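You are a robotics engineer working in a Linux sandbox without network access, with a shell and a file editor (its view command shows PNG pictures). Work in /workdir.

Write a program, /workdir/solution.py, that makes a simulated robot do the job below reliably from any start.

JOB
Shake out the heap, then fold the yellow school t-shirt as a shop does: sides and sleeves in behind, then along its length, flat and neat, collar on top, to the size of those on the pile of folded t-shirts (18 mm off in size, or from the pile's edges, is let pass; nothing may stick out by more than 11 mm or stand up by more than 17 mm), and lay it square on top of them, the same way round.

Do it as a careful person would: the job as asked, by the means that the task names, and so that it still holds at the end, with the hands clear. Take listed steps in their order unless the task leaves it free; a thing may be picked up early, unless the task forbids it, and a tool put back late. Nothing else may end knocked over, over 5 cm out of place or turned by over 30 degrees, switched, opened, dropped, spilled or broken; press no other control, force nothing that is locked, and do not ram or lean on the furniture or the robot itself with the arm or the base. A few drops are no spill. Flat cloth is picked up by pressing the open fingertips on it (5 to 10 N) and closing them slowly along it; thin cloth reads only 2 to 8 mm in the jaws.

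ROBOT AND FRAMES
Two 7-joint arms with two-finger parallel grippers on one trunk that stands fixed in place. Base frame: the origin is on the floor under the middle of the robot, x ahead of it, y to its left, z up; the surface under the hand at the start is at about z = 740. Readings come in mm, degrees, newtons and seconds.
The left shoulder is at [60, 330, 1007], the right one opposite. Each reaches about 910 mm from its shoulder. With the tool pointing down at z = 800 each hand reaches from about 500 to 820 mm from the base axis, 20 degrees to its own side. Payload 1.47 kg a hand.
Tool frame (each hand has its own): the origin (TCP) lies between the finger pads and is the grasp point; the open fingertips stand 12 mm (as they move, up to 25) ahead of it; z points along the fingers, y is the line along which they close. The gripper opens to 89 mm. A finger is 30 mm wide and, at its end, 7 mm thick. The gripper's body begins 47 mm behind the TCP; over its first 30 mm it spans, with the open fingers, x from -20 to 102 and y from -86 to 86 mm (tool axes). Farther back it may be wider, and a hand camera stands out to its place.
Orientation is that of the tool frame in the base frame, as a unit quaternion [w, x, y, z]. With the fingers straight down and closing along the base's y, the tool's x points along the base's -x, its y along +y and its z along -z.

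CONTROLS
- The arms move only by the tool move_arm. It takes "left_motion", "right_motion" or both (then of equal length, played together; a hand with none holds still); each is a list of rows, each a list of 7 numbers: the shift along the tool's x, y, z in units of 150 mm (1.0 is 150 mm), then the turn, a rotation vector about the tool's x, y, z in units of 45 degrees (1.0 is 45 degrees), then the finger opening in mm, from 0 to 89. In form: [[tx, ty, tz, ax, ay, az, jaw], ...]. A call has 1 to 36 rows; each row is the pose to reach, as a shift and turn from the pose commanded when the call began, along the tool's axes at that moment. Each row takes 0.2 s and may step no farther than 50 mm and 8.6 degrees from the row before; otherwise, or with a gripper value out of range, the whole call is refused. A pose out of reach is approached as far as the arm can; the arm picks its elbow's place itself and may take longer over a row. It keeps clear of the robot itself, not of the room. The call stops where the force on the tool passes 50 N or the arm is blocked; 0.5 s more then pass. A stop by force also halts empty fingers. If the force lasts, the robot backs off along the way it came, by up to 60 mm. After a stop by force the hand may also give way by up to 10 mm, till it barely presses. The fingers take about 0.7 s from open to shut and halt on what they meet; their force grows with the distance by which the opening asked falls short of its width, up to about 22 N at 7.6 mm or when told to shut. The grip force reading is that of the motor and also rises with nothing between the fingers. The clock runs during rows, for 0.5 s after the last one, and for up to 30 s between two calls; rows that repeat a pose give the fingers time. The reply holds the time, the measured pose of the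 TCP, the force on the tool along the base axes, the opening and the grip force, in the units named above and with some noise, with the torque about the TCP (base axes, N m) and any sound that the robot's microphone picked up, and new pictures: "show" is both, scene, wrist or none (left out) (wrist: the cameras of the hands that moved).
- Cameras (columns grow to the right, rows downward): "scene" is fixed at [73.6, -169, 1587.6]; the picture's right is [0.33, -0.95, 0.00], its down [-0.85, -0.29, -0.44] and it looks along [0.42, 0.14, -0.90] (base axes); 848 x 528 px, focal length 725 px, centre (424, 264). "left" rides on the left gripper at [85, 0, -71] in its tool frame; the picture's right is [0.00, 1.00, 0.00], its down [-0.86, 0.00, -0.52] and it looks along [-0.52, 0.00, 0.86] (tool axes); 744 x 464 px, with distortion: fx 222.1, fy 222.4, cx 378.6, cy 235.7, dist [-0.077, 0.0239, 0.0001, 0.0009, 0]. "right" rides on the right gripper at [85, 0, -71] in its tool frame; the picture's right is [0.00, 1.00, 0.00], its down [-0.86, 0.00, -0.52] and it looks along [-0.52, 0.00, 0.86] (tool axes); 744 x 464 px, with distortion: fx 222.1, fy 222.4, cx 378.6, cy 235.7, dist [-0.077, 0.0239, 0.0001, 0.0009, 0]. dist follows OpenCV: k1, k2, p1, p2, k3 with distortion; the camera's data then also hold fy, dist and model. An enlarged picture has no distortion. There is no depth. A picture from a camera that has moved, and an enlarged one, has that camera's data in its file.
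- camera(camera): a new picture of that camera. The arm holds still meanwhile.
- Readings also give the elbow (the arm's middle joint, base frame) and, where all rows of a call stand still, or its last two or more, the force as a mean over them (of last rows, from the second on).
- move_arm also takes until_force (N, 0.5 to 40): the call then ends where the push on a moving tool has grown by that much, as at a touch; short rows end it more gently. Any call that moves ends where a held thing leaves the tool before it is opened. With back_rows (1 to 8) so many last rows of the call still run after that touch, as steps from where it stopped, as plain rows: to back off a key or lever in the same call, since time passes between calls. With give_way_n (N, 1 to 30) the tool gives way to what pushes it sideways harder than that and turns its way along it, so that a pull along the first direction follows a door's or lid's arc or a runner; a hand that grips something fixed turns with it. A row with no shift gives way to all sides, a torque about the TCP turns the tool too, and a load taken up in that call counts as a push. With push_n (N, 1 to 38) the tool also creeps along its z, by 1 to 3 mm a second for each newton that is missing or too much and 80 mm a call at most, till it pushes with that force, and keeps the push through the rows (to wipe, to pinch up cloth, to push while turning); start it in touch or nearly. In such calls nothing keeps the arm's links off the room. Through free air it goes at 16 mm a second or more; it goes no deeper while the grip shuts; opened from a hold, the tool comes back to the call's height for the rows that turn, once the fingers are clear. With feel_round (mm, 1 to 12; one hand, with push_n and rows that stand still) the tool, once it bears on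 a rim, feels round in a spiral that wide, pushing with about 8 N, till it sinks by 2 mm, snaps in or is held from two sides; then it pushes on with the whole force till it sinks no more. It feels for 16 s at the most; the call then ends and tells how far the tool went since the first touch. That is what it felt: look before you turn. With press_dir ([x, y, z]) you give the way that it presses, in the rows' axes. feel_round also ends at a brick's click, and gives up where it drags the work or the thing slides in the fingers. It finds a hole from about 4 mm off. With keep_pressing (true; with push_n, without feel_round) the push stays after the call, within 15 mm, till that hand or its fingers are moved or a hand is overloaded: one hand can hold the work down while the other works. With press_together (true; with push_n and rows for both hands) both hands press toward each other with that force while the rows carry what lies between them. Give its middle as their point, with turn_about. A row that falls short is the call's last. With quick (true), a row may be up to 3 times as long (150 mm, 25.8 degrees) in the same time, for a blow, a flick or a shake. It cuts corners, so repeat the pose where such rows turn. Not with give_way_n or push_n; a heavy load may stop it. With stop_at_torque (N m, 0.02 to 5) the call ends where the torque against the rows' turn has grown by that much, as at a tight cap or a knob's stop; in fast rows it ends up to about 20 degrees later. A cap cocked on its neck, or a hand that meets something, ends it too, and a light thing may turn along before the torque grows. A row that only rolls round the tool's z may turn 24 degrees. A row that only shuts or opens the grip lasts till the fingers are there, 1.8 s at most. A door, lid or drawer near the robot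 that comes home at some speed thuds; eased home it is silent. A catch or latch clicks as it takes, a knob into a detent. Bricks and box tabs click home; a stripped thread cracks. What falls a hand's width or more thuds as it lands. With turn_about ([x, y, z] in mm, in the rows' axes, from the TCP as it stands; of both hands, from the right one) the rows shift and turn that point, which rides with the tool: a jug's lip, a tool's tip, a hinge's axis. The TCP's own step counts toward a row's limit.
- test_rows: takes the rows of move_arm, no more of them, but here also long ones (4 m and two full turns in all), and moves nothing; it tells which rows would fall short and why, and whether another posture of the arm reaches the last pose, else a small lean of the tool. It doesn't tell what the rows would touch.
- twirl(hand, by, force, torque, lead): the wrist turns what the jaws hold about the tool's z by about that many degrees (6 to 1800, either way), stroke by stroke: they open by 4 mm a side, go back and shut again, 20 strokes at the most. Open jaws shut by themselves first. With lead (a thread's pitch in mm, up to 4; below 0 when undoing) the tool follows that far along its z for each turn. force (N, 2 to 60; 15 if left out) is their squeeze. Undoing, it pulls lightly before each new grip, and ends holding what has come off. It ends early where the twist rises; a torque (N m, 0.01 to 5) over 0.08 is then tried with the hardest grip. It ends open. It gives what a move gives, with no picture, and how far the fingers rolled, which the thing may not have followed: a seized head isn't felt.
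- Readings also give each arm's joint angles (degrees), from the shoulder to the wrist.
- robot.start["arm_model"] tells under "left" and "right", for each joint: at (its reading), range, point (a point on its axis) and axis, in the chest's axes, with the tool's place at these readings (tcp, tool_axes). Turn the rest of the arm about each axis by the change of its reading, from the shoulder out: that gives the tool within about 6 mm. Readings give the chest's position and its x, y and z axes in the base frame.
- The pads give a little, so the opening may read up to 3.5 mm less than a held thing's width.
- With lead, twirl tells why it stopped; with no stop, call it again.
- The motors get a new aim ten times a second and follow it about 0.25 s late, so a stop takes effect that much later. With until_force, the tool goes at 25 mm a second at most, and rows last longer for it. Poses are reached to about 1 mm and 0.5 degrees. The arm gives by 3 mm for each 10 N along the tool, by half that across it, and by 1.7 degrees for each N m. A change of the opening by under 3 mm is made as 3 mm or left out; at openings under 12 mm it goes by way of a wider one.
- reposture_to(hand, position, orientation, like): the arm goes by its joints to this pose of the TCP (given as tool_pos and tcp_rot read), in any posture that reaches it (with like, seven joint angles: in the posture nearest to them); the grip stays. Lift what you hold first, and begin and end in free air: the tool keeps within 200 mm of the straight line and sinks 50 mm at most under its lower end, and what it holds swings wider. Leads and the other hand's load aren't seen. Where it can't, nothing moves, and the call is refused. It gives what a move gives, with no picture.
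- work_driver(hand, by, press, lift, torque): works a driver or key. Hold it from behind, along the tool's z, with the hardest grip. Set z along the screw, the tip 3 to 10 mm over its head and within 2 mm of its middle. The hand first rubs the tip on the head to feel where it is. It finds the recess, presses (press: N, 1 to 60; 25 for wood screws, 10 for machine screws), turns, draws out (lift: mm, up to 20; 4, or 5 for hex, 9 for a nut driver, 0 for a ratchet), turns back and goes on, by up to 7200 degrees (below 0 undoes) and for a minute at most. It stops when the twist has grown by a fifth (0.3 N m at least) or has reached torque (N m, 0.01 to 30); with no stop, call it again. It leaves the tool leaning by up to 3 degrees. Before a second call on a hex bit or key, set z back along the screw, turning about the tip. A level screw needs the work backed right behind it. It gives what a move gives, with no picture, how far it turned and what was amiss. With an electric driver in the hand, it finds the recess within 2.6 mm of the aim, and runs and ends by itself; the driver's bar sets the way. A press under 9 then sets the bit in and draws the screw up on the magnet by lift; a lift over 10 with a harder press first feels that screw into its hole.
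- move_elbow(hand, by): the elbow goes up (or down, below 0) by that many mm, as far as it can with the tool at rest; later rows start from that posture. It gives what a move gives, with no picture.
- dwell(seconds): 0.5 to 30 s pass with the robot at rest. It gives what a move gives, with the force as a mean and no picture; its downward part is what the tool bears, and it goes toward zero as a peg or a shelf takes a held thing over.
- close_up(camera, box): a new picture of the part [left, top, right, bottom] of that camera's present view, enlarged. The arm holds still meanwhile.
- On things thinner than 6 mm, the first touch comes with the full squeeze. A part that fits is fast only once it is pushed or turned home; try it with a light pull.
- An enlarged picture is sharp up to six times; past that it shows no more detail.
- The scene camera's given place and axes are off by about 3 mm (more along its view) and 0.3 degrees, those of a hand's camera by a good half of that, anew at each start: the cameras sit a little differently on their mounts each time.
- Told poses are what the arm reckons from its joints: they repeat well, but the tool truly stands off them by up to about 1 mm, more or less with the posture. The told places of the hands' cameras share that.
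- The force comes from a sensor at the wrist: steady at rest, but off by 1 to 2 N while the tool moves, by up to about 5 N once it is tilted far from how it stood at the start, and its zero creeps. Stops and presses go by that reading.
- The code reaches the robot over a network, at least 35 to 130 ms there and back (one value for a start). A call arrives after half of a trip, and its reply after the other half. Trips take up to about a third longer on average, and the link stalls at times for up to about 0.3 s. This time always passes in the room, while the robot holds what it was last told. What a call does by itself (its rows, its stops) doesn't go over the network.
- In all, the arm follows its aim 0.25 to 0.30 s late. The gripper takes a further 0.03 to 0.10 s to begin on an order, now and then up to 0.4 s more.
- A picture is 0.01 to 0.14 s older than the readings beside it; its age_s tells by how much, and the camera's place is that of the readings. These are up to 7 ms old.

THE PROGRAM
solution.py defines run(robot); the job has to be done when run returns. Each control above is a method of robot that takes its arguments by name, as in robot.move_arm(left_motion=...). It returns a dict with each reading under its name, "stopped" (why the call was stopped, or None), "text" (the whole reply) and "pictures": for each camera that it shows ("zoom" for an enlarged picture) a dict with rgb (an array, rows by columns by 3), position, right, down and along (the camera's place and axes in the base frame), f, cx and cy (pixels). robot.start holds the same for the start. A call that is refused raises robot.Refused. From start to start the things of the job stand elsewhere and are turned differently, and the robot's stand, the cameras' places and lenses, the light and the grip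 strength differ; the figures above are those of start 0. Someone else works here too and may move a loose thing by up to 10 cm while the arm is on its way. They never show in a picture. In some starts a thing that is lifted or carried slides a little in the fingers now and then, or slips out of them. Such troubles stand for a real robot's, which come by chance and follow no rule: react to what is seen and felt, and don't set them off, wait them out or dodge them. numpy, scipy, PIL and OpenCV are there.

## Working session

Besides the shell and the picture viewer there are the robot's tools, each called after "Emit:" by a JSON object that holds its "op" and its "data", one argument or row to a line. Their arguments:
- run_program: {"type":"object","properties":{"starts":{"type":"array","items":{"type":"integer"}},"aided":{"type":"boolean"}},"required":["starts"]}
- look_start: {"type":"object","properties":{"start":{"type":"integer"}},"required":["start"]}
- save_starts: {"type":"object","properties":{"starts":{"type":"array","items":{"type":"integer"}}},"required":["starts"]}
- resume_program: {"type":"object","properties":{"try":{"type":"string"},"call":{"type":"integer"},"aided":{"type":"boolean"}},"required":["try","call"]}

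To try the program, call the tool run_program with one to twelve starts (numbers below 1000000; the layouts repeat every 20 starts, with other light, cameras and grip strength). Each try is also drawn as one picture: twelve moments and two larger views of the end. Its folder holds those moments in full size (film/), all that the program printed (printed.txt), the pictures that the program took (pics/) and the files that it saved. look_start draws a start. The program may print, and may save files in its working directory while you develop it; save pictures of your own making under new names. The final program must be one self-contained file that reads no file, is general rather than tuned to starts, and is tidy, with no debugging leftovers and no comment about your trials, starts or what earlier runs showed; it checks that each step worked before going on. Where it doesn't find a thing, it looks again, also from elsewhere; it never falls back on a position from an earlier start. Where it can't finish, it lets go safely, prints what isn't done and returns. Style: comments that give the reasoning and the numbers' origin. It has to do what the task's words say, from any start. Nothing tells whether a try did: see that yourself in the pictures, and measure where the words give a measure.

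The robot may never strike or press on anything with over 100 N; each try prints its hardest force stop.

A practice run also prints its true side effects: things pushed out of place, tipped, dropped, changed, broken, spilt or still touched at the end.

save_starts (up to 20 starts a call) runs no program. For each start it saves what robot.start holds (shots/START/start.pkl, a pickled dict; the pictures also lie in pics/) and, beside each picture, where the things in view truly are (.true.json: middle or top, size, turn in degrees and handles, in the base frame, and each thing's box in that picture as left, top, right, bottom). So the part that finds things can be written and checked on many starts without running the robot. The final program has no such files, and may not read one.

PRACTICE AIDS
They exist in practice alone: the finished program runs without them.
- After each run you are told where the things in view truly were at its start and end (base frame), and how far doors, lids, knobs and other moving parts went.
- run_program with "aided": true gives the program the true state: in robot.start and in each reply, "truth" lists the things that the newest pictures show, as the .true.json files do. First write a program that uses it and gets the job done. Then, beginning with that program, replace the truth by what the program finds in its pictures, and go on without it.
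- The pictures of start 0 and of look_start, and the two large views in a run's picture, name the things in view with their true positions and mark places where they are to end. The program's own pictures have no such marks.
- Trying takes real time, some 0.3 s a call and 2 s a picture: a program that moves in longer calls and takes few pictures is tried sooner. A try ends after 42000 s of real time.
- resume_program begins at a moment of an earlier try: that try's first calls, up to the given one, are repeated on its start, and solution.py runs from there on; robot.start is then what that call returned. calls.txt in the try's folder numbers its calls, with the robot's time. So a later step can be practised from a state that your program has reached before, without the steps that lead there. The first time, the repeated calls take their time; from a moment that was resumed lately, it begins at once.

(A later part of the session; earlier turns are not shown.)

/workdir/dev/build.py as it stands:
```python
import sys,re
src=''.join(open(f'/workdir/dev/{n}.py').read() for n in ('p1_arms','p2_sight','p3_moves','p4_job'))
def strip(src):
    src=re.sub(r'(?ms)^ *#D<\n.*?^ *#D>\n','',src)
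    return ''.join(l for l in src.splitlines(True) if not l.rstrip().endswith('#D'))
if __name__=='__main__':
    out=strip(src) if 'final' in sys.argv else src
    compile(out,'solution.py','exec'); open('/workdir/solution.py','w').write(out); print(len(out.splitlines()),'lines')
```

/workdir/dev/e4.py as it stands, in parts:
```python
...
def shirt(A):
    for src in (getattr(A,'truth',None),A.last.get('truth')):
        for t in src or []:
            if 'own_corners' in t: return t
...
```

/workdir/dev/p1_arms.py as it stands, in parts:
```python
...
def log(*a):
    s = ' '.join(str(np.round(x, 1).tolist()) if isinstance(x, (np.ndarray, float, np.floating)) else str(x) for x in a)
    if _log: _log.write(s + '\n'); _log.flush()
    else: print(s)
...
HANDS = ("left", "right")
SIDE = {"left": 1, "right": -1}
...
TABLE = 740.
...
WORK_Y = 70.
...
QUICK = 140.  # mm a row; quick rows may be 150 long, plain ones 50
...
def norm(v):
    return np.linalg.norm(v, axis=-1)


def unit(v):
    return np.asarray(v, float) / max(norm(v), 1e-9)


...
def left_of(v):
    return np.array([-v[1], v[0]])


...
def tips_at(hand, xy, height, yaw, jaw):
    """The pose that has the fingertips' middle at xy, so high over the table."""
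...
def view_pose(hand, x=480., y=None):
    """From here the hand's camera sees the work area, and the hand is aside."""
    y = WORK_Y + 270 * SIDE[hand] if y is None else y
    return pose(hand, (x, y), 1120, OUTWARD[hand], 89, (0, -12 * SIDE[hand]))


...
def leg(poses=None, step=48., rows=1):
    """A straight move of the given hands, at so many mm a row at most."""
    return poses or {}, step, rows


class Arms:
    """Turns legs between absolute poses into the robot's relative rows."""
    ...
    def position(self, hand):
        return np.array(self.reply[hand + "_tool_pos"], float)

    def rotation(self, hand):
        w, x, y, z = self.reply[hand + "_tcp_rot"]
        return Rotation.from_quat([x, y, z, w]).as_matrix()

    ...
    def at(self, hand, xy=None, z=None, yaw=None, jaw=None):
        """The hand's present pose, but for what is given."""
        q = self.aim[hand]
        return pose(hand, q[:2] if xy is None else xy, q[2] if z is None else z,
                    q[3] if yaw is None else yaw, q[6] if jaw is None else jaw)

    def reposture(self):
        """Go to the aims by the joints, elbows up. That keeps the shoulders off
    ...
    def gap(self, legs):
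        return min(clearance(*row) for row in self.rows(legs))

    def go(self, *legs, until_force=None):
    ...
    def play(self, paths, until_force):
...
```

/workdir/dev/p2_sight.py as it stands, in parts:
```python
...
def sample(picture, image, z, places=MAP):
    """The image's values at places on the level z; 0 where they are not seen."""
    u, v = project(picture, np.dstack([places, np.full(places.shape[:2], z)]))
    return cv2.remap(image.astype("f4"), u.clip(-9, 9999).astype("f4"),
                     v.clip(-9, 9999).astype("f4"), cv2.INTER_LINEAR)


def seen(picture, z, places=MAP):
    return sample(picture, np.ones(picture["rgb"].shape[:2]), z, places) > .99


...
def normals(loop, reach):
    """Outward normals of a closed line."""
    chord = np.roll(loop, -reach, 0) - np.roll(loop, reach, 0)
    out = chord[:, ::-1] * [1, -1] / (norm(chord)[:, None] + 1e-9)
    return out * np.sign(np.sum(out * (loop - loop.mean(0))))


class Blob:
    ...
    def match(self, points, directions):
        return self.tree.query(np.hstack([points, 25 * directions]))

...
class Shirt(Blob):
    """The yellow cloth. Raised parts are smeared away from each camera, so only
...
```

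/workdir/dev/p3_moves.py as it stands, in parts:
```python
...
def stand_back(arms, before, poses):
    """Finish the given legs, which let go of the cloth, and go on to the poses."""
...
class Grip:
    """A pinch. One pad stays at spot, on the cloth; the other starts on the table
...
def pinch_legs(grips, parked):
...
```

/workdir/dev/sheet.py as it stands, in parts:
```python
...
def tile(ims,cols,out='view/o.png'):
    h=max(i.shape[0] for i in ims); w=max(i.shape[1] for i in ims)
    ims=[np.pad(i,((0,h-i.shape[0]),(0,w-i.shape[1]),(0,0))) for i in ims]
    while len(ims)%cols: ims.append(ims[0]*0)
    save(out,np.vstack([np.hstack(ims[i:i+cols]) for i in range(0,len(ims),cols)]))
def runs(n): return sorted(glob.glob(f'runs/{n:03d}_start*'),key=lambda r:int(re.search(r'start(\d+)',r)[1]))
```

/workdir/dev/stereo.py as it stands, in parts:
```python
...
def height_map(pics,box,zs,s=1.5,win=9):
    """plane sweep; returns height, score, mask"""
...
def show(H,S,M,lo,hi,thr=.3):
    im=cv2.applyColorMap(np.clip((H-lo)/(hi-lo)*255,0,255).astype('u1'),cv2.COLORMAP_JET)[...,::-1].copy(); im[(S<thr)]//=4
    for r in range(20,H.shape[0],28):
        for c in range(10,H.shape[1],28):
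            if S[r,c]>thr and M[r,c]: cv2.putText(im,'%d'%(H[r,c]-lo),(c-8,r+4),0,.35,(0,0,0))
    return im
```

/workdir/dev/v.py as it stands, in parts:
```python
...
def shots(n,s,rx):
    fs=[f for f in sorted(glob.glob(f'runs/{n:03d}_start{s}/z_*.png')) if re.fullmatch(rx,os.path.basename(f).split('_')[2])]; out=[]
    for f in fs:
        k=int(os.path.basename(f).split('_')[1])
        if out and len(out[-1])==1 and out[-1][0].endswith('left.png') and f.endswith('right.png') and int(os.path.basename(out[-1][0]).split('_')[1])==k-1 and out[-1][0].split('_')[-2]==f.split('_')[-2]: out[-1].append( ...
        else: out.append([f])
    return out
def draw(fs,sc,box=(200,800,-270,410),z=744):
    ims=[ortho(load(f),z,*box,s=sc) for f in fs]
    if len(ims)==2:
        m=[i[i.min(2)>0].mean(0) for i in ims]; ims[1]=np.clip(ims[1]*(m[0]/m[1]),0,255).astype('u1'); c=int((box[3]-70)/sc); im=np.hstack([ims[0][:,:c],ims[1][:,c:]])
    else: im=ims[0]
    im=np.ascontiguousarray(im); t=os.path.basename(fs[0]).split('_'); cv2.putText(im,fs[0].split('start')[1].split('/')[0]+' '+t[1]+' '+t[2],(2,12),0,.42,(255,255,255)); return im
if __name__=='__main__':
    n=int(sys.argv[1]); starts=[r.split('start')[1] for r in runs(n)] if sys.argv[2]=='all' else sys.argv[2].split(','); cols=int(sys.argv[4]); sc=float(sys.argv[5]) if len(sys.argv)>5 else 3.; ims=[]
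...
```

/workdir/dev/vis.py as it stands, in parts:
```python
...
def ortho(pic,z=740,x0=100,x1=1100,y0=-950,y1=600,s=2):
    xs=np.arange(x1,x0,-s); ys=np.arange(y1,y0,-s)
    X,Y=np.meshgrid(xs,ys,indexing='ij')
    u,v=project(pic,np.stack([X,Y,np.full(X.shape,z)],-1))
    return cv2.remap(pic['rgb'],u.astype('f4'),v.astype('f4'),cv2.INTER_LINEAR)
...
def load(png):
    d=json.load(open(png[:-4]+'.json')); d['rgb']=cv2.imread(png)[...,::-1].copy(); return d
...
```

View /workdir/view/o.png

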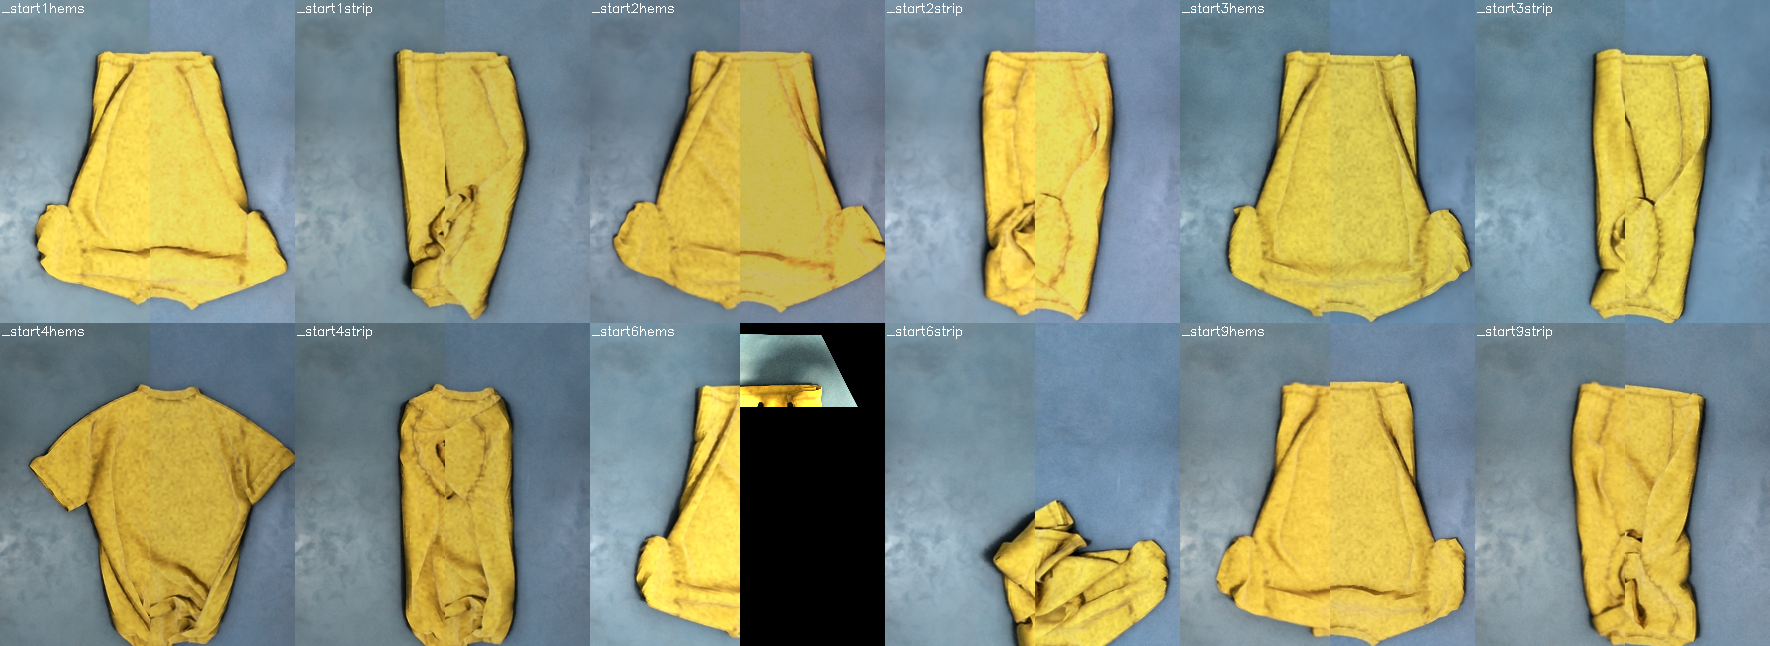

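```bash
cd /workdir; grep SNAP runs/011_start43/log.txt | sed -E 's/own .* neck/neck/' | tail -22; cat dev/stereo.py; cat shots/3/pics/*right*.true.json 2>/dev/null | python -c "
import json,sys
d=json.load(sys.stdin)
for t in d['things']: print(t)
print({k:v for k,v in d.items() if k!='things'})"
```

```text
SNAP look n 18 neck [474.0, 64.0, 746.0] open 0.6 top 773.0 mid [417.0, 111.0, 747.0]
SNAP tail n 22 neck [435.0, 41.0, 742.0] open 0.4 top 828.0 mid [430.0, 202.0, 757.0]
SNAP look n 30 neck [550.0, -102.0, 742.0] open 0.6 top 774.0 mid [420.0, 28.0, 746.0]
SNAP look n 35 neck [745.0, 57.0, 742.0] open 0.9 top 772.0 mid [555.0, 70.0, 745.0]
SNAP look n 40 neck [700.0, 43.0, 742.0] open 0.8 top 772.0 mid [484.0, 58.0, 746.0]
SNAP hemfold n 44 neck [700.0, 44.0, 742.0] open 0.8 top 772.0 mid [483.0, 55.0, 747.0]
SNAP hemfold n 47 neck [700.0, 44.0, 742.0] open 0.8 top 780.0 mid [483.0, 58.0, 747.0]
SNAP hems n 49 neck [700.0, 44.0, 742.0] open 0.8 top 777.0 mid [483.0, 58.0, 747.0]
SNAP sleevefold n 53 neck [700.0, 44.0, 742.0] open 0.7 top 777.0 mid [483.0, 44.0, 748.0]
SNAP sleevefold n 56 neck [700.0, 45.0, 742.0] open 0.6 top 776.0 mid [484.0, 57.0, 749.0]
SNAP sleeves n 58 neck [700.0, 44.0, 742.0] open 0.6 top 776.0 mid [484.0, 58.0, 748.0]
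SNAP length n 62 neck [324.0, 61.0, 768.0] open 0.3 top 782.0 mid [378.0, 64.0, 753.0]
SNAP unstroked n 65 neck [269.0, 57.0, 747.0] open 0.3 top 782.0 mid [377.0, 63.0, 753.0]
SNAP folded n 67 neck [269.0, 57.0, 747.0] open 0.3 top 782.0 mid [377.0, 63.0, 753.0]
SNAP stereo n 69 neck [269.0, 57.0, 747.0] open 0.3 top 782.0 mid [377.0, 63.0, 753.0]
SNAP pile n 72 neck [269.0, 57.0, 747.0] open 0.3 top 782.0 mid [377.0, 63.0, 753.0]
SNAP midway n 75 neck [760.0, -104.0, 747.0] open 0.3 top 783.0 mid [684.0, -180.0, 754.0]
SNAP arrived n 78 neck [546.0, -404.0, 787.0] open 0.3 top 814.0 mid [443.0, -411.0, 791.0]
SNAP placed n 81 neck [536.0, -410.0, 787.0] open 0.3 top 816.0 mid [434.0, -417.0, 791.0]
SNAP stereo n 83 neck [536.0, -410.0, 787.0] open 0.3 top 816.0 mid [434.0, -417.0, 791.0]
SNAP placed n 87 neck [538.0, -413.0, 788.0] open 0.3 top 816.0 mid [436.0, -419.0, 791.0]
SNAP stereo n 89 neck [538.0, -413.0, 788.0] open 0.3 top 816.0 mid [436.0, -419.0, 791.0]
import sys; sys.path.insert(0,'/workdir/dev')
from sheet import *
def height_map(pics,box,zs,s=1.5,win=9):
    """plane sweep; returns height, score, mask"""
    C=[];M=[]
    for z in zs:
        ims=[ortho(p,z,*box,s=s).astype('f4') for p in pics]
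        yel=[((np.minimum(i[...,0],i[...,1])-i[...,2])/(np.maximum(i[...,0],i[...,1])+12)>.3) for i in ims]
        g=[np.log(i[...,:2].mean(2)+10) for i in ims]
        g=[cv2.GaussianBlur(x,(0,0),1.2)-cv2.GaussianBlur(x,(0,0),5) for x in g]
        B=lambda x:cv2.GaussianBlur(x,(0,0),win/s)
        c=0;n=0
        for i in range(len(g)):
            for j in range(i):
                a=g[i]/np.sqrt(cv2.GaussianBlur(g[i]**2,(0,0),4)+1e-5); b=g[j]/np.sqrt(cv2.GaussianBlur(g[j]**2,(0,0),4)+1e-5)
                c=c+B(a*b)/np.sqrt(B(a*a)*B(b*b)+1e-9); n+=1
        C.append(c/n); M.append(np.all(yel,0))
    C=cv2.GaussianBlur(np.array(C).reshape(len(zs),-1),(1,5),1).reshape(len(zs),*C[0].shape); k=C.argmax(0)
    return np.array(zs)[k],C.max(0),np.take_along_axis(np.array(M),k[None],0)[0]
def show(H,S,M,lo,hi,thr=.3):
    im=cv2.applyColorMap(np.clip((H-lo)/(hi-lo)*255,0,255).astype('u1'),cv2.COLORMAP_JET)[...,::-1].copy(); im[(S<thr)]//=4
    for r in range(20,H.shape[0],28):
        for c in range(10,H.shape[1],28):
            if S[r,c]>thr and M[r,c]: cv2.putText(im,'%d'%(H[r,c]-lo),(c-8,r+4),0,.35,(0,0,0))
    return im
{'name': 'yellow school t-shirt', 'centre': [401.0, -80.0, 775.0], 'corners': [[429.0, 20.0, 746.0], [304.0, -14.0, 750.0], [363.0, -165.0, 750.0], [510.0, -148.0, 744.0]], 'top_z': 868.0, 'own_corners': [[482.0, -85.0, 742.0], [406.0, -103.0, 741.0], [384.0, 18.0, 741.0], [462.0, -153.0, 743.0]], 'lies_open': 0.17, 'neck': [310.0, -27.0, 741.0], 'box': [387, 132, 489, 234]}
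{'name': 'folded blue t-shirt', 'centre': [472.0, -432.0, 771.0], 'size': [215.0, 244.0, 21.0], 'yaw': -87.0, 'tilt': 0, 'foot_top_z': [761.0, 781.0], 'box': [202, 164, 322, 265]}
{'time_s': 0.0}
```

```bash
cd /workdir; python - <<'E'
import sys; sys.path.insert(0,'dev')
from stereo import *
r='runs/011_start43/'
ims=[]
for fs,box,lo in ((['z_081_placed_right','z_083_stereo_right'],(310,610,-570,-270),781),(['z_067_folded_right','z_069_stereo_left','z_070_stereo_right'],(220,520,-80,220),740)):
    P=[load(r+f+'.png') for f in fs]
    H,S,M=height_map(P,box,np.arange(lo-4,lo+50,1.5),s=.75,win=5)
    ims+=[ortho(P[0],lo+20,*box,s=.75),show(H,S,M,lo,lo+45,.25)]
    print(np.percentile(H[M&(S>.3)]-lo,[5,25,50,75,90,95,99]))
tile(ims,4)
E
```

```text
[ 5.  14.  23.  27.5 30.5 32.  33.5]
[ 5.  15.5 24.5 29.  35.  38.  48.5]
```

View /workdir/view/o.png

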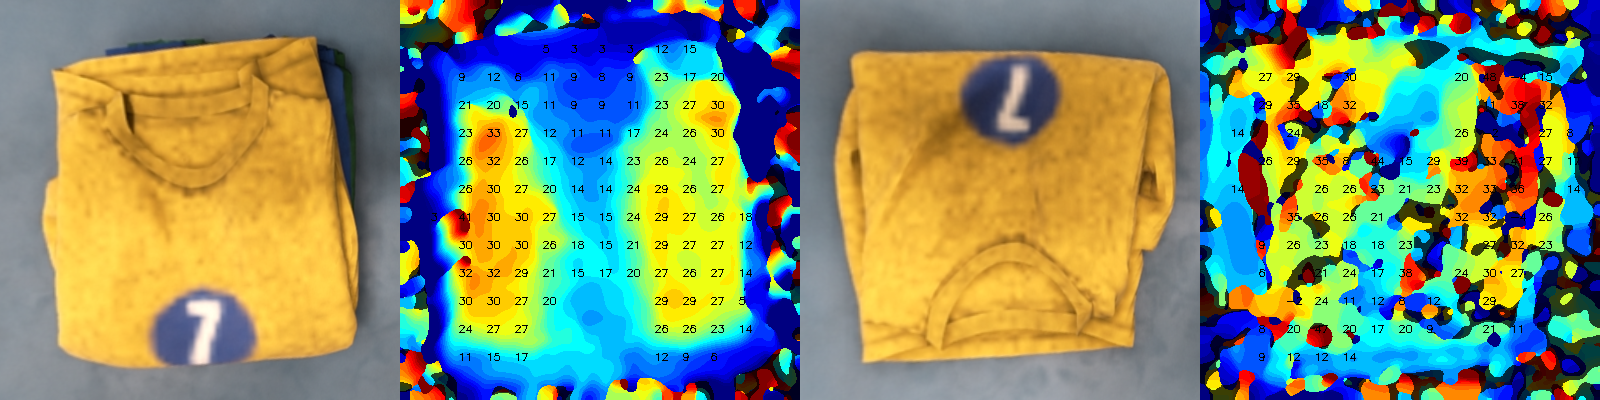

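```bash
cd /workdir; sed -n 1,37p dev/e6.py | cut -c1-260; grep -n "def hang\|def lay" -A16 dev/e5.py | cut -c1-240 | head -60; grep -h "SNAP look" runs/009_start{1,2,3,4,9}/log.txt | cut -c1-200
```

```text
VAR=dict(length=('flip','tri','high')[K%3], corner=(30,42)[K%2], press=(3,7)[K//2%2])
def hold_and_lay(A,v,f,kind,tag):
    if kind=='hem':
        jaw,bite,inward=34,38,-f.axis; ends=[v.nearest(f.place((467,k*150)),f.axis)+k*7*perp(f.axis) for k in (1,-1)]; length=450
    else:
        jaw,bite,inward=50,31,f.axis; ends=[v.nearest(f.place((72,k*190)),turn2(f.a)@[-.85,.53*k]) for k in (1,-1)]; length=385
    pts=sorted((e+inward*bite for e in ends),key=lambda p:-p[1]); w=np.linalg.norm(pts[0]-pts[1])/2+3
    G=[Grip(h,p,inward,jaw) for h,p in zip(HANDS,pts)]; top=TABLE+length+50
    choose_yaws(A,G); log('HOLD',kind,pts[0],pts[1],[round(g.yaw) for g in G])
    if not pinch(A,G,tag): return [{h:A.at(h,z=850,jaw=60) for h in HANDS}]
    x=470; mid=np.mean(pts,0); up={g.hand:A.at(g.hand,g.spot+(np.array([x,YC])-mid)*.3,930) for g in G}
    legs=[up|{'step':80},two(A,x,top,w)|{'step':100},*shake(two(A,x,top,w),2,110)]; toward=True
    if kind=='hem':
        A.go(*legs); legs=[]; A.look('scene'); note(A,tag+' hang'); own=truth(A,'yellow')['own_corners']; toward=own[0][1]<own[1][1]
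    x0,x1=(770,295) if toward else (225,690); L=lay(A,w,length,x0,x1+30*(kind=='top'))
    if kind=='hem':
        A.go(*L[:8]); L=L[8:]
        for h in HANDS: zoom(A,h,[0,0,744,464],tag+'_mid')
    A.go(*legs,*L)
    d=np.array([-1. if toward else 1.,0])
    return release_legs(A,{h:d for h in HANDS},7,bite-5)
def corner_pinch(A,h,T,inw,depth=18,park={}):
    g=Grip(h,T+inw*depth+perp(inw)*28,perp(inw),56,-1.5,still=False); choose_yaws(A,[g],prefer={h:SIDE[h]*240},park=park)
    A.go(*down_legs([g],park),*close_legs([g])); return T+inw*depth
def corners(A,T,inw):
    corner_pinch(A,'left',T,inw,park={'right':view_pose('right',-480,480,1100)})
    hi=A.at('left',(440,-80),1380,250)
    A.go({'left':A.at('left',z=1000),'step':100},{'left':hi,'step':120},*shake({'left':hi},2),{'rows':1},
         {'left':A.at('left',(440,-170),1250,250),'step':90},{'left':A.at('left',(420,490),830,270),'right':view_pose('right',-150,430,1080),'step':80})
    e=A.cmd['left'][:2]; m=biggest(yellow_map(A.look('right'))); note(A,'laid1')
    T,inw=tail(m,lambda P:np.linalg.norm(P-e,axis=1)*(P[:,1]<320)); log('tail',T,inw)
    g=corner_pinch(A,'right',T,inw); w=np.linalg.norm(g-e)/2
    A.go(two(A,480,1150,w,55)|{'step':100})
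    w=stretch(A,260)
    A.go(*shake(two(A,480,1150,w-12,55),1),two(A,740,1100,w-5,55)|{'step':90},two(A,330,785,w-5,55)|{'step':70},
         {h:two(A,330,785,w-5,55)[h]+[0,0,0,0,0,0,60] for h in HANDS})
    return [{h:A.at(h,z=880,jaw=70) for h in HANDS}|{'step':140}]
94:def lay(A,w,length,toward):
95-    x0,x1=(780,285) if toward else (235,715); z1=TABLE+tip(0)+7; z0=z1+length+15
96-    legs=[two(A,x0,z0,w)|{'step':90},{'rows':1}]
97-    for u in (.93,.85,.75,.63,.5,.37,.24,.12,.04,0):
98-        f=.85*(1-u**2.2)+.15*(1-u); legs.append(two(A,x0+(x1-x0)*f,z1+(z0-z1)*u,w)|{'step':140})
99-    return legs
100-def hold_and_lay(A,f,kind,toward,tag):
101-    big=VAR['bite']; bite,jaw=(38,34) if big else (25,45)
102-    v={'hem':157,'sh90':90,'sh105':105,'sh140':140}[kind]
103-    dn,sgn=(467-bite,-1) if kind=='hem' else (np.interp(v,HALF[2:6,1],HALF[2:6,0])+bite+3,1)
104-    pts=sorted((f.place((dn,k*v)) for k in (1,-1)),key=lambda p:-p[1])
105-    G=[Grip(h,p,way(np.degrees(f.a))*sgn,jaw) for h,p in zip(HANDS,pts)]
106-    length=dn if kind=='hem' else 468-dn; top=TABLE+length+50
107-    choose_yaws(A,G); log('HOLD',kind,'toward',toward,pts[0],pts[1],[round(g.yaw) for g in G])
108-    if not pinch(A,G,True): return [{h:A.at(h,z=850,jaw=60) for h in HANDS}]
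109-    x=480 if toward else 400
110-    mid=np.mean(pts,0); up={g.hand:A.at(g.hand,g.spot+(np.array([x,YC])-mid)*.3,930) for g in G}
SNAP look0 n 13 own [[334.0, 342.0, 747.0], [468.0, 139.0, 746.0], [359.0, -220.0, 747.0], [647.0, 125.0, 743.0]] neck [521.0, -128.0, 743.0] open 0.7 top 764.0 mid [415.0, 38.0, 745.0]
SNAP look1 n 20 own [[686.0, 213.0, 749.0], [649.0, -129.0, 742.0], [279.0, -163.0, 749.0], [310.0, 291.0, 753.0]] neck [364.0, 25.0, 746.0] open 0.8 top 769.0 mid [434.0, 42.0, 746.0]
SNAP look2 n 32 own [[735.0, 209.0, 742.0], [736.0, -125.0, 742.0], [361.0, -144.0, 744.0], [390.0, 194.0, 741.0]] neck [284.0, 27.0, 742.0] open 0.9 top 766.0 mid [502.0, 30.0, 745.0]
SNAP look3 n 39 own [[701.0, 215.0, 747.0], [687.0, -131.0, 742.0], [300.0, -134.0, 746.0], [335.0, 238.0, 741.0]] neck [266.0, 39.0, 742.0] open 0.9 top 773.0 mid [447.0, 39.0, 746.0]
SNAP look0 n 13 own [[318.0, 356.0, 750.0], [517.0, 121.0, 756.0], [330.0, -220.0, 763.0], [609.0, 204.0, 746.0]] neck [526.0, -67.0, 742.0] open 0.6 top 766.0 mid [407.0, 70.0, 745.0]
SNAP look1 n 20 own [[691.0, 200.0, 742.0], [649.0, -141.0, 757.0], [319.0, -213.0, 749.0], [321.0, 287.0, 747.0]] neck [363.0, 34.0, 748.0] open 0.8 top 774.0 mid [437.0, 37.0, 746.0]
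SNAP look2 n 32 own [[741.0, 208.0, 742.0], [750.0, -134.0, 747.0], [371.0, -144.0, 743.0], [381.0, 193.0, 741.0]] neck [289.0, 26.0, 742.0] open 0.9 top 766.0 mid [507.0, 28.0, 745.0]
SNAP look3 n 39 own [[706.0, 215.0, 742.0], [696.0, -129.0, 755.0], [323.0, -217.0, 751.0], [332.0, 277.0, 741.0]] neck [259.0, 40.0, 742.0] open 0.9 top 772.0 mid [450.0, 39.0, 745.0]
SNAP look0 n 13 own [[675.0, 243.0, 742.0], [668.0, -115.0, 742.0], [315.0, -195.0, 741.0], [319.0, 335.0, 741.0]] neck [404.0, 70.0, 742.0] open 0.8 top 763.0 mid [440.0, 69.0, 745.0]
SNAP look1 n 25 own [[740.0, 217.0, 742.0], [747.0, -132.0, 741.0], [373.0, -118.0, 742.0], [376.0, 178.0, 741.0]] neck [290.0, 37.0, 742.0] open 0.9 top 761.0 mid [510.0, 38.0, 744.0]
SNAP look2 n 32 own [[695.0, 209.0, 742.0], [688.0, -148.0, 750.0], [293.0, -167.0, 741.0], [320.0, 202.0, 741.0]] neck [240.0, 45.0, 742.0] open 0.9 top 766.0 mid [440.0, 34.0, 745.0]
SNAP look0 n 13 own [[495.0, -42.0, 751.0], [335.0, -207.0, 746.0], [488.0, 137.0, 744.0], [323.0, 313.0, 749.0]] neck [347.0, 290.0, 742.0] open 0.4 top 775.0 mid [368.0, 89.0, 753.0]
SNAP look1 n 23 own [[490.0, 159.0, 754.0], [316.0, 390.0, 746.0], [607.0, 219.0, 747.0], [333.0, -180.0, 759.0]] neck [530.0, -48.0, 742.0] open 0.6 top 766.0 mid [406.0, 97.0, 746.0]
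SNAP look2 n 30 own [[657.0, -140.0, 742.0], [703.0, 201.0, 748.0], [331.0, 288.0, 756.0], [307.0, -200.0, 747.0]] neck [372.0, 40.0, 746.0] open 0.8 top 766.0 mid [444.0, 41.0, 746.0]
SNAP look3 n 42 own [[268.0, -119.0, 750.0], [267.0, 204.0, 756.0], [567.0, 275.0, 744.0], [607.0, -188.0, 752.0]] neck [688.0, 34.0, 742.0] open 0.9 top 767.0 mid [464.0, 36.0, 745.0]
SNAP look0 n 13 own [[314.0, 333.0, 742.0], [401.0, 68.0, 746.0], [295.0, -243.0, 754.0], [641.0, 154.0, 747.0]] neck [540.0, -109.0, 742.0] open 0.7 top 768.0 mid [405.0, 36.0, 746.0]
SNAP look1 n 20 own [[701.0, 216.0, 742.0], [690.0, -125.0, 748.0], [318.0, -220.0, 757.0], [326.0, 295.0, 742.0]] neck [367.0, 33.0, 748.0] open 0.8 top 781.0 mid [451.0, 40.0, 745.0]
SNAP look2 n 32 own [[740.0, 208.0, 742.0], [725.0, -131.0, 742.0], [379.0, -103.0, 741.0], [375.0, 185.0, 744.0]] neck [283.0, 34.0, 742.0] open 0.9 top 770.0 mid [501.0, 34.0, 746.0]
SNAP look3 n 39 own [[687.0, 210.0, 744.0], [678.0, -142.0, 742.0], [309.0, -142.0, 741.0], [302.0, 241.0, 742.0]] neck [239.0, 38.0, 742.0] open 0.9 top 773.0 mid [431.0, 33.0, 746.0]
```

```bash
cd /workdir; python - <<'E'
import sys; sys.path.insert(0,'dev')
from v import *
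ims=[]
for s,k in ((38,1),(43,1),(44,1),(40,1),(46,1),(37,1),(44,2),(45,5)):
    fs=shots(11,s,'look')[k]; box=(260,740,-240,400); sc=1.4
    im=draw(fs,sc,box); n=int(os.path.basename(fs[0]).split('_')[1])
    for l in open(f'runs/011_start{s}/log.txt'):
        m=re.match(r'SNAP look n (\d+) own (.*) neck (.*) open',l)
        if m and int(m[1])==n:
            for j,p in enumerate(eval(m[2])+[eval(m[3])]):
                c=(int((box[3]-p[1])/sc),int((box[1]-p[0])/sc)); cv2.circle(im,c,3,(255,0,0),-1); cv2.putText(im,'0123n'[j]+' %d'%(p[2]-740),(c[0]+3,c[1]),0,.45,(200,0,0),1)
    ims.append(im)
tile(ims,4)
E
```

```text
(no output)
```

View /workdir/view/o.png

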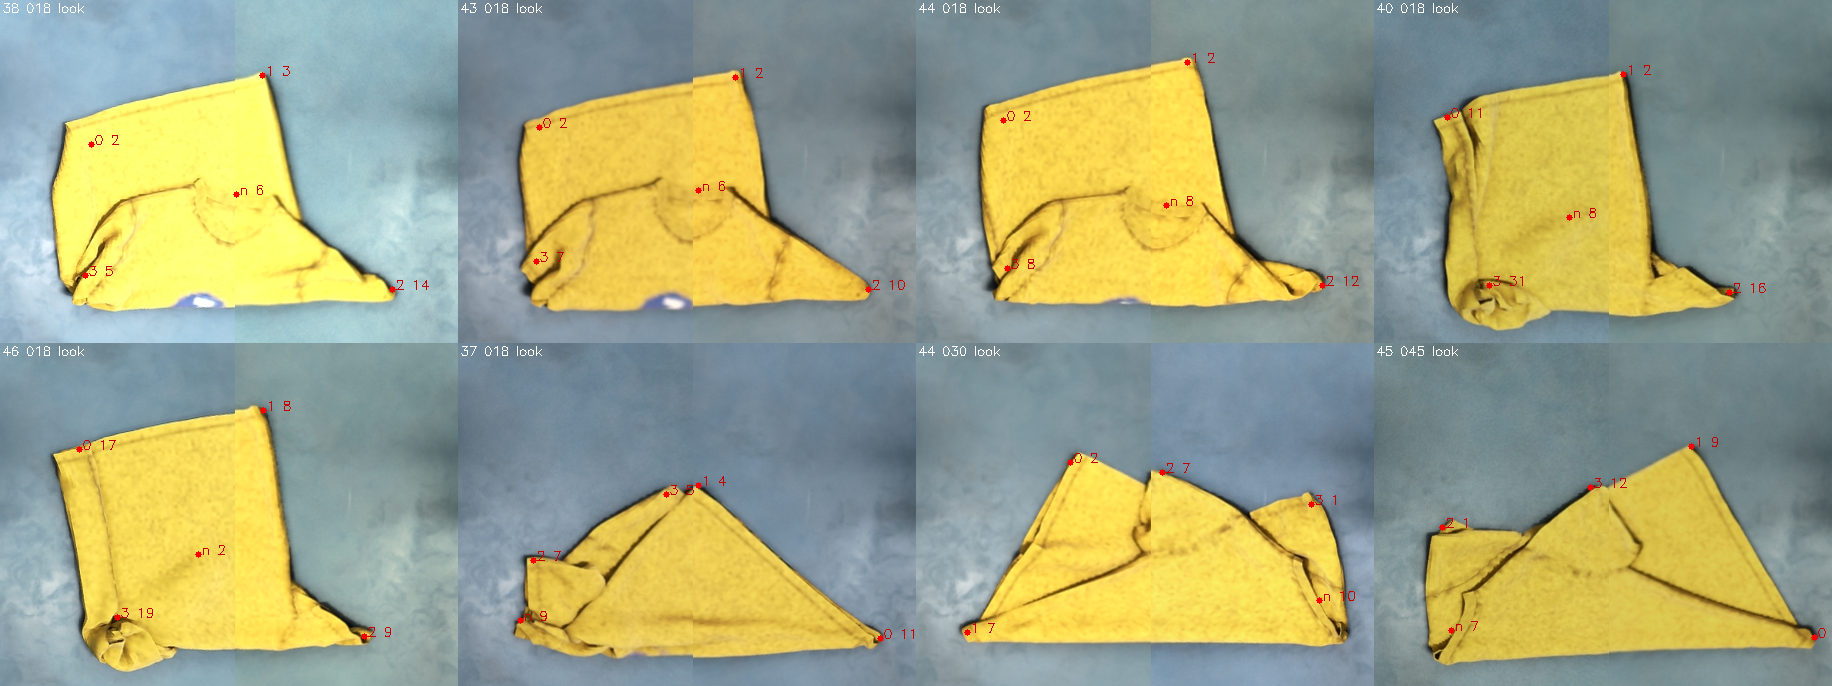

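```bash
cd /workdir; cat > dev/t_hem.py <<'E'
import sys; sys.path.insert(0,'/workdir/dev')
from v import *
import build, itertools
g={}; exec(build.src,g); g['log']=lambda *a:None; globals().update({k:g[k] for k in 'Shirt norm unit left_of Frame heading sample seen TABLE Setback'.split()})
def stitching(shirt, line, inward):
    places = line[:, None] + np.arange(4, 34)[:, None] * inward
    best=0
    for p in shirt.pictures:
        if not seen(p, TABLE+4, places).all(): continue
        logs = np.log(sample(p, p["rgb"].sum(2), TABLE + 4, places) + 20)
        out=[]
        for part in np.array_split(logs,4):
            prof=np.median(part,0)
            out.append((np.minimum(prof[:-10],prof[10:])-prof[5:-5]).max())
        best=max(best,np.median(out))
    return best
def edges(shirt):
    rim=shirt.rim; n=len(rim); out=[]
    poly=cv2.approxPolyDP(rim.astype('f4'),6,True)[:,0]
    idx=sorted(int(np.argmin(norm(rim-p))) for p in poly)
    for i,j in itertools.permutations(idx,2):
        m=(j-i)%n; L=norm(rim[j]-rim[i])
        if not 235<L<385 or m*3>1.25*L: continue
        line=rim[np.arange(i,i+m+1)%n]
        inward=-unit(shirt.normals[np.arange(i,i+m+1)%n].mean(0)); e=unit(rim[j]-rim[i]); inward=left_of(e)*np.sign(left_of(e)@inward)
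        dev=abs((line-rim[i])@inward).max()
        if dev>20: continue
        d=[(rim[(i-20)%n]-rim[i])@inward,(rim[(j+20)%n]-rim[j])@inward]
        if min(d)<22: continue
        out.append(dict(a=rim[i],b=rim[j],L=L,dev=dev,d=d,s=stitching(shirt,line[8:-8],inward)))
    return out
if __name__=='__main__':
  for r in runs(int(sys.argv[1])):
    s=r.split('start')[1]; T={}
    for l in open(r+'/log.txt'):
        m=re.match(r'SNAP look n (\d+) own (.*) neck (.*) open',l)
        if m: T[int(m[1])]=np.array(eval(m[2]))[:2,:2]
    for fs in shots(int(sys.argv[1]),s,'look'):
        n=int(os.path.basename(fs[0]).split('_')[1]); sh=Shirt([load(f) for f in fs]); E=edges(sh); t=T.get(n)
        def lab(e): return 'H' if t is not None and min(max(norm(t[0]-e['a']),norm(t[1]-e['b'])),max(norm(t[1]-e['a']),norm(t[0]-e['b'])))<75 else '-'
        print(s,n,' | '.join('%s L%d dv%d d%d,%d s%.3f'%(lab(e),e['L'],e['dev'],*e['d'],e['s']) for e in sorted(E,key=lambda e:-e['s'])[:4]))
E
python dev/t_hem.py 11
```

```text
36 6 
36 18 H L339 dv4 d56,58 s0.102
36 23 H L344 dv3 d53,54 s0.137 | - L350 dv11 d51,28 s0.015 | - L382 dv10 d51,58 s0.011 | - L377 dv17 d56,50 s0.011
36 28 H L349 dv4 d59,59 s0.128 | - L363 dv15 d31,53 s0.015 | - L360 dv17 d51,28 s0.014 | - L331 dv18 d31,28 s0.011
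36 33 H L344 dv6 d56,43 s0.098 | H L335 dv9 d56,44 s0.098
36 38 H L344 dv5 d51,53 s0.102 | - L340 dv18 d55,50 s0.012 | - L324 dv16 d46,39 s0.006 | - L345 dv16 d46,58 s0.004
36 43 H L351 dv5 d58,58 s0.134
36 48 H L329 dv7 d54,48 s0.104 | - L369 dv15 d56,50 s0.013 | - L352 dv13 d56,43 s0.010
36 53 H L337 dv5 d53,42 s0.107
36 58 H L355 dv4 d57,58 s0.141
37 6 
37 18 H L332 dv6 d43,38 s0.117
37 30 H L320 dv10 d53,50 s0.083
37 42 
37 54 
38 6 
38 18 H L288 dv9 d56,51 s0.071
38 30 H L279 dv17 d55,48 s0.094
38 42 H L251 dv15 d53,54 s0.063 | H L241 dv12 d50,54 s0.056
38 54 - L245 dv17 d57,41 s0.050
39 6 
39 18 H L338 dv6 d57,56 s0.101
39 23 H L331 dv4 d52,54 s0.089
39 28 H L324 dv7 d52,56 s0.098 | - L352 dv18 d49,34 s0.000 | - L375 dv19 d49,56 s0.000 | - L337 dv19 d45,34 s0.000
39 40 - L255 dv13 d39,56 s0.014
39 45 H L338 dv4 d56,58 s0.090 | - L300 dv13 d42,34 s0.022
39 50 H L341 dv4 d54,47 s0.084 | H L345 dv18 d53,42 s0.083 | - L335 dv17 d40,51 s0.014 | - L352 dv15 d58,51 s0.004
39 55 H L341 dv3 d48,46 s0.080 | - L358 dv10 d56,51 s0.011 | - L334 dv12 d35,51 s0.007
39 60 H L346 dv3 d57,57 s0.105 | - L249 dv12 d53,30 s0.011
40 6 
40 18 H L272 dv19 d56,56 s0.115 | - L237 dv16 d49,30 s0.049 | - L374 dv15 d50,29 s0.020 | - L317 dv19 d27,26 s0.016
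40 30 H L276 dv17 d49,49 s0.083 | - L244 dv15 d22,26 s0.010
40 42 
40 54 - L245 dv10 d38,56 s0.015
40 59 H L348 dv6 d57,57 s0.112 | - L265 dv16 d29,34 s0.057 | - L236 dv13 d44,56 s0.016
41 6 
41 18 H L328 dv7 d53,56 s0.074
41 23 H L339 dv12 d52,53 s0.094 | - L383 dv13 d55,51 s0.002
41 28 H L348 dv4 d58,58 s0.104
41 33 H L340 dv7 d50,43 s0.009 | - L237 dv12 d56,38 s0.008 | - L384 dv17 d52,56 s0.006 | - L339 dv16 d42,38 s0.006
41 38 H L304 dv16 d59,28 s0.009 | H L288 dv5 d51,26 s0.008 | H L323 dv10 d51,41 s0.008 | H L339 dv17 d59,41 s0.007
41 43 H L349 dv5 d55,57 s0.061
41 48 - L345 dv19 d52,53 s0.008 | H L319 dv5 d54,43 s0.007 | H L337 dv8 d55,55 s0.006
41 53 H L293 dv3 d52,34 s0.072 | H L329 dv15 d53,58 s0.067
41 58 H L353 dv5 d57,59 s0.052 | - L250 dv15 d52,32 s0.038
41 63 H L326 dv13 d47,51 s0.007 | - L327 dv14 d32,50 s0.006 | - L356 dv16 d57,51 s0.006
42 6 
42 18 - L245 dv9 d55,37 s0.006
42 23 H L329 dv4 d56,59 s0.060 | - L307 dv15 d44,33 s0.005
42 28 H L335 dv5 d51,55 s0.001
42 33 H L333 dv5 d56,54 s0.051
42 38 H L348 dv4 d59,58 s0.047 | - L381 dv11 d33,55 s0.001 | - L245 dv12 d50,30 s0.000
42 43 H L323 dv4 d43,51 s0.058 | H L338 dv9 d40,51 s0.042
42 48 H L324 dv4 d51,54 s0.044 | - L342 dv14 d54,50 s0.007 | - L321 dv19 d54,38 s0.006
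42 53 H L348 dv3 d59,57 s0.062
42 58 H L337 dv19 d56,41 s0.048 | H L333 dv5 d56,43 s0.045 | - L353 dv19 d41,51 s0.010 | - L334 dv14 d40,44 s0.007
43 6 
43 18 H L309 dv12 d56,53 s0.103 | - L254 dv18 d52,53 s0.017 | - L240 dv10 d27,40 s0.011
43 30 - L245 dv11 d32,56 s0.013 | - L237 dv9 d50,37 s0.008
43 35 H L338 dv4 d58,59 s0.091 | - L236 dv10 d42,55 s0.018
43 40 H L342 dv17 d54,50 s0.044 | - L348 dv17 d54,45 s0.004
44 6 
44 18 H L301 dv9 d56,56 s0.136 | - L267 dv12 d54,55 s0.036
44 30 H L293 dv13 d54,48 s0.084 | H L303 dv17 d54,49 s0.074
44 42 - L357 dv18 d51,50 s0.022
44 54 H L246 dv7 d55,52 s0.126
44 66 - L239 dv15 d40,39 s0.023 | - L254 dv15 d40,35 s0.014
45 6 
45 18 H L337 dv3 d57,58 s0.095
45 23 H L315 dv8 d32,54 s0.054 | H L329 dv7 d56,54 s0.054 | - L378 dv13 d35,52 s0.006
45 28 H L349 dv3 d59,56 s0.117
45 33 H L327 dv6 d52,53 s0.081 | - L248 dv19 d58,45 s0.010 | - L238 dv15 d52,44 s0.009
45 45 H L320 dv7 d50,54 s0.106 | H L300 dv11 d36,54 s0.101 | H L323 dv15 d50,55 s0.098
45 57 - L248 dv13 d39,56 s0.015 | - L241 dv7 d37,55 s0.014 | - L256 dv19 d27,56 s0.013 | - L250 dv14 d25,55 s0.013
46 6 
46 18 H L297 dv10 d55,55 s0.136 | - L358 dv19 d42,30 s0.022 | - L253 dv10 d55,28 s0.000 | - L298 dv17 d56,49 s0.000
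46 30 
46 42 - L236 dv15 d53,54 s0.004
46 54 H L264 dv9 d56,48 s0.115
47 6 
47 18 H L341 dv7 d57,56 s0.145
47 23 - L238 dv18 d52,39 s0.010 | H L337 dv10 d53,53 s0.005
47 28 H L345 dv6 d57,55 s0.132
47 33 H L328 dv15 d50,55 s0.034 | - L355 dv13 d51,40 s0.012 | - L377 dv12 d51,54 s0.009 | - L355 dv11 d53,34 s0.007
47 38 H L292 dv16 d29,48 s0.017 | H L318 dv14 d50,48 s0.015
47 43 H L351 dv2 d57,58 s0.119 | - L241 dv19 d44,35 s0.066
47 48 - L378 dv18 d52,56 s0.010 | H L339 dv8 d50,46 s0.009
47 53 H L320 dv5 d34,54 s0.012
47 58 H L350 dv4 d55,59 s0.112 | - L236 dv9 d48,29 s0.062 | - L247 dv17 d38,56 s0.021 | - L241 dv12 d37,54 s0.018
```

```bash
cd /workdir
cat > dev/e12.py <<'E'

def run(robot):
    arms = Arms(robot); arms.reposture()
    def plan(side, xs, bites):
        own, other = HANDS if side > 0 else HANDS[::-1]
        grips = [Grip(h, (x, WORK_Y + side * v), (0, -side), 45, height=20) for h, x, v in zip((own, other), xs, bites)]
        for g in grips: g.yaw = 180 * SIDE[g.hand]
        legs = pinch_legs(grips, {})[:3]
        for a in np.linspace(0, np.pi, 7)[1:]:
            legs.append(leg({g.hand: tips_at(g.hand, g.spot + g.inward * (v - 106) * (1 - np.cos(a)), 22 + .84 * (v - 106) * np.sin(a), g.yaw, 0) for g, v in zip(grips, bites)}, QUICK))
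        return legs
    class T:
        Refused = robot.Refused
        def move_arm(s, quick=None, **k):
            r = robot.test_rows(**k); log(r['text'][:700]); return arms.reply
    for side in (1, -1):
        for xs, bites in (((590, 300), (220, 149)), ((590, 270), (175, 149)), ((715, 435), (149, 220)), ((735, 455), (149, 175))):
            legs = plan(side, xs, bites); log('CASE', side, xs, bites, 'gap', arms.gap(legs))
            rows = arms.rows(legs); keep_aim = dict(arms.aim); arms.robot = T()
            try: arms.play({h: rows[:, k] for k, h in enumerate(HANDS)}, None)
            except Exception as e: log(repr(e))
            arms.aim = keep_aim; arms.robot = robot
    for xs, bites in (((590, 300), (220, 149)), ((590, 270), (175, 149)), ((715, 435), (149, 175))):
        try:
            arms.go(*plan(1, xs, bites)); log({h: (arms.reply[h + '_elbow'], arms.reply[h + '_joint angles']) for h in HANDS})
            robot.camera(camera='scene')
        except Setback as why: log('SETBACK', why)
        stand_back(arms, [leg({h: arms.at(h, z=900) for h in HANDS}, QUICK)], {h: view_pose(h) for h in HANDS})
E
cat dev/p1_arms.py dev/p2_sight.py dev/p3_moves.py dev/e12.py > /tmp/s.py; python - <<'E'
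import sys; sys.path.insert(0,'/workdir/dev')
g={}; exec(open('/tmp/s.py').read(),g)
from mock import *
class M(Mock):
    def reposture_to(s,hand,position,orientation,like):
        s.st[hand+'_tool_pos']=position; s.st[hand+'_tcp_rot']=orientation; return dict(s.st)
    def test_rows(s,**k): return {'text':''}
    def camera(s,**k): pass
    def move_arm(s,**k):
        s.st['stopped']=None; return super().move_arm(**k)
old=g['log']; g['log']=lambda *a: old(*a) if a and a[0] in('CASE','SETBACK') else None
g['run'](M(0))
E
```

```text
CASE 1 (590, 300) (220, 149) gap 20.9
CASE 1 (590, 270) (175, 149) gap 18.6
CASE 1 (715, 435) (149, 220) gap -89.7
CASE 1 (735, 455) (149, 175) gap -67.0
CASE -1 (590, 300) (220, 149) gap 27.6
CASE -1 (590, 270) (175, 149) gap 53.3
CASE -1 (715, 435) (149, 220) gap -77.5
CASE -1 (735, 455) (149, 175) gap -48.4Traceback (most recent call last):
  File "<string>", line 613, in stand_back
  File "<string>", line 268, in go
Setback: the arms would meet

During handling of the above exception, another exception occurred:

Traceback (most recent call last):
  File "<stdin>", line 12, in <module>
  File "<string>", line 1175, in run
  File "<string>", line 615, in stand_back
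  File "<string>", line 728, in let_go
  File "<string>", line 268, in go
Setback: the arms would meet
```

```bash
cd /workdir; sed -n 1,30p runs/011_start43/calls.txt | cut -c1-150; grep -E "^  #|PINCH" runs/011_start43/log.txt | cut -c1-70 | tail -62
```

```text
1 5.3 s reposture_to
2 10.8 s reposture_to
3 12.0 s move_arm
4 12.1 s close_up
5 14.3 s move_arm
6 14.4 s close_up
7 14.6 s close_up
8 21.2 s move_arm
9 29.0 s move_arm
10 29.2 s close_up
11 34.5 s move_arm
12 36.9 s move_arm
13 39.6 s move_arm
14 45.0 s move_arm
15 46.6 s move_arm
16 47.7 s reposture_to
17 48.6 s reposture_to
18 48.7 s close_up
19 48.9 s close_up
20 55.2 s move_arm
21 63.0 s move_arm
22 63.2 s close_up
23 67.9 s move_arm
24 70.3 s move_arm
25 73.0 s move_arm
26 77.9 s move_arm
27 79.1 s move_arm
28 80.2 s reposture_to
29 81.2 s reposture_to
30 81.4 s close_up
PINCH tip [('left', [496.0, -133.0], 150)]
  #8 rows 17 t 21.2 dt 6.9 real 321 gap 276 
  #9 rows 27 t 29.0 dt 7.8 real 373 gap 216 
PINCH tail [('right', [412.0, 94.0], -277)]
  #11 rows 14 t 34.5 dt 5.5 real 254 gap 244 
  #12 rows 5 t 36.9 dt 2.4 real 101 gap 263 
  #13 rows 22 t 39.6 dt 2.7 real 113 gap 298 stopped in row 9 (left ha
  #14 rows 18 t 45.0 dt 5.4 real 193 gap 342 
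  #15 rows 4 t 46.6 dt 1.6 real 12 gap 356 
  #16 reposture t 47.7
  #17 reposture t 48.6
PINCH tip [('left', [618.0, 16.0], 153)]
  #20 rows 17 t 55.2 dt 6.6 real 131 gap 432 
  #21 rows 27 t 63.0 dt 7.8 real 241 gap 216 
PINCH tail [('right', [358.0, -14.0], -297)]
  #23 rows 14 t 67.9 dt 4.9 real 177 gap 317 
  #24 rows 5 t 70.3 dt 2.4 real 88 gap 355 
  #25 rows 13 t 73.0 dt 2.7 real 106 gap 404 stopped in row 9 (right h
  #26 rows 18 t 77.9 dt 4.9 real 231 gap 443 
  #27 rows 3 t 79.1 dt 1.2 real 13 gap 453 
  #28 reposture t 80.2
  #29 reposture t 81.2
PINCH shoulders [('left', [596.0, 110.0], 233), ('right', [365.0, -194
  #32 rows 14 t 85.8 dt 4.6 real 119 gap 249 
  #33 rows 25 t 91.7 dt 5.9 real 227 gap 242 
  #34 rows 8 t 94.2 dt 2.5 real 62 gap 278 
PINCH hem [('left', [322.0, 220.0], 182), ('right', [333.0, -65.0], -1
  #37 rows 16 t 99.3 dt 5.1 real 79 gap 175 
  #38 rows 27 t 107.0 dt 7.7 real 268 gap 175 
  #39 rows 10 t 110.5 dt 3.5 real 59 gap 195 
PINCH hemfold [('left', [273.0, 211.0], 178)]
  #42 rows 16 t 115.5 dt 5.0 real 69 gap 460 
  #43 rows 5 t 117.9 dt 2.4 real 80 gap 395 
PINCH hemfold [('right', [282.0, -82.0], -182)]
  #45 rows 21 t 122.9 dt 5.0 real 122 gap 344 
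  #46 rows 5 t 124.7 dt 1.8 real 56 gap 273 
  #48 rows 10 t 127.7 dt 3.0 real 67 gap 234 
PINCH sleevefold [('left', [592.0, 217.0], 178)]
  #51 rows 16 t 132.1 dt 4.4 real 98 gap 455 
  #52 rows 7 t 134.2 dt 2.1 real 88 gap 355 
PINCH sleevefold [('right', [581.0, -97.0], -182)]
  #54 rows 21 t 139.2 dt 5.0 real 168 gap 291 
  #55 rows 7 t 141.4 dt 2.2 real 90 gap 382 
  #57 rows 10 t 145.0 dt 3.6 real 69 gap 319 
PINCH length [('left', [660.0, 137.0], 268), ('right', [653.0, -23.0],
  #60 rows 14 t 149.9 dt 4.9 real 145 gap 50 
  #61 rows 8 t 152.9 dt 3.0 real 137 gap 50 
  #64 rows 9 t 156.4 dt 3.5 real 145 gap 50 
  #66 rows 17 t 160.8 dt 4.4 real 93 gap 186 
  #68 rows 3 t 162.3 dt 1.5 real 5 gap 335 
  #71 rows 2 t 164.5 dt 2.2 real 7 gap 528 
PINCH tow [('right', [453.0, 158.0], -42)]
  #73 rows 22 t 170.1 dt 5.6 real 169 gap 205 
  #74 rows 29 t 177.5 dt 7.4 real 472 gap 235 
  #77 rows 16 t 182.6 dt 5.1 real 258 gap 386 
  #80 rows 8 t 186.0 dt 3.4 real 78 gap 494 
  #82 rows 1 t 188.1 dt 2.1 real 6 gap 528 
PINCH nudge [('right', [555.0, -482.0], -310)]
  #84 rows 13 t 192.2 dt 4.1 real 126 gap 528 
  #85 rows 3 t 193.5 dt 1.3 real 50 gap 528 
  #86 rows 8 t 196.7 dt 3.2 real 57 gap 528 
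  #88 rows 1 t 198.0 dt 1.3 real 4 gap 528 
```

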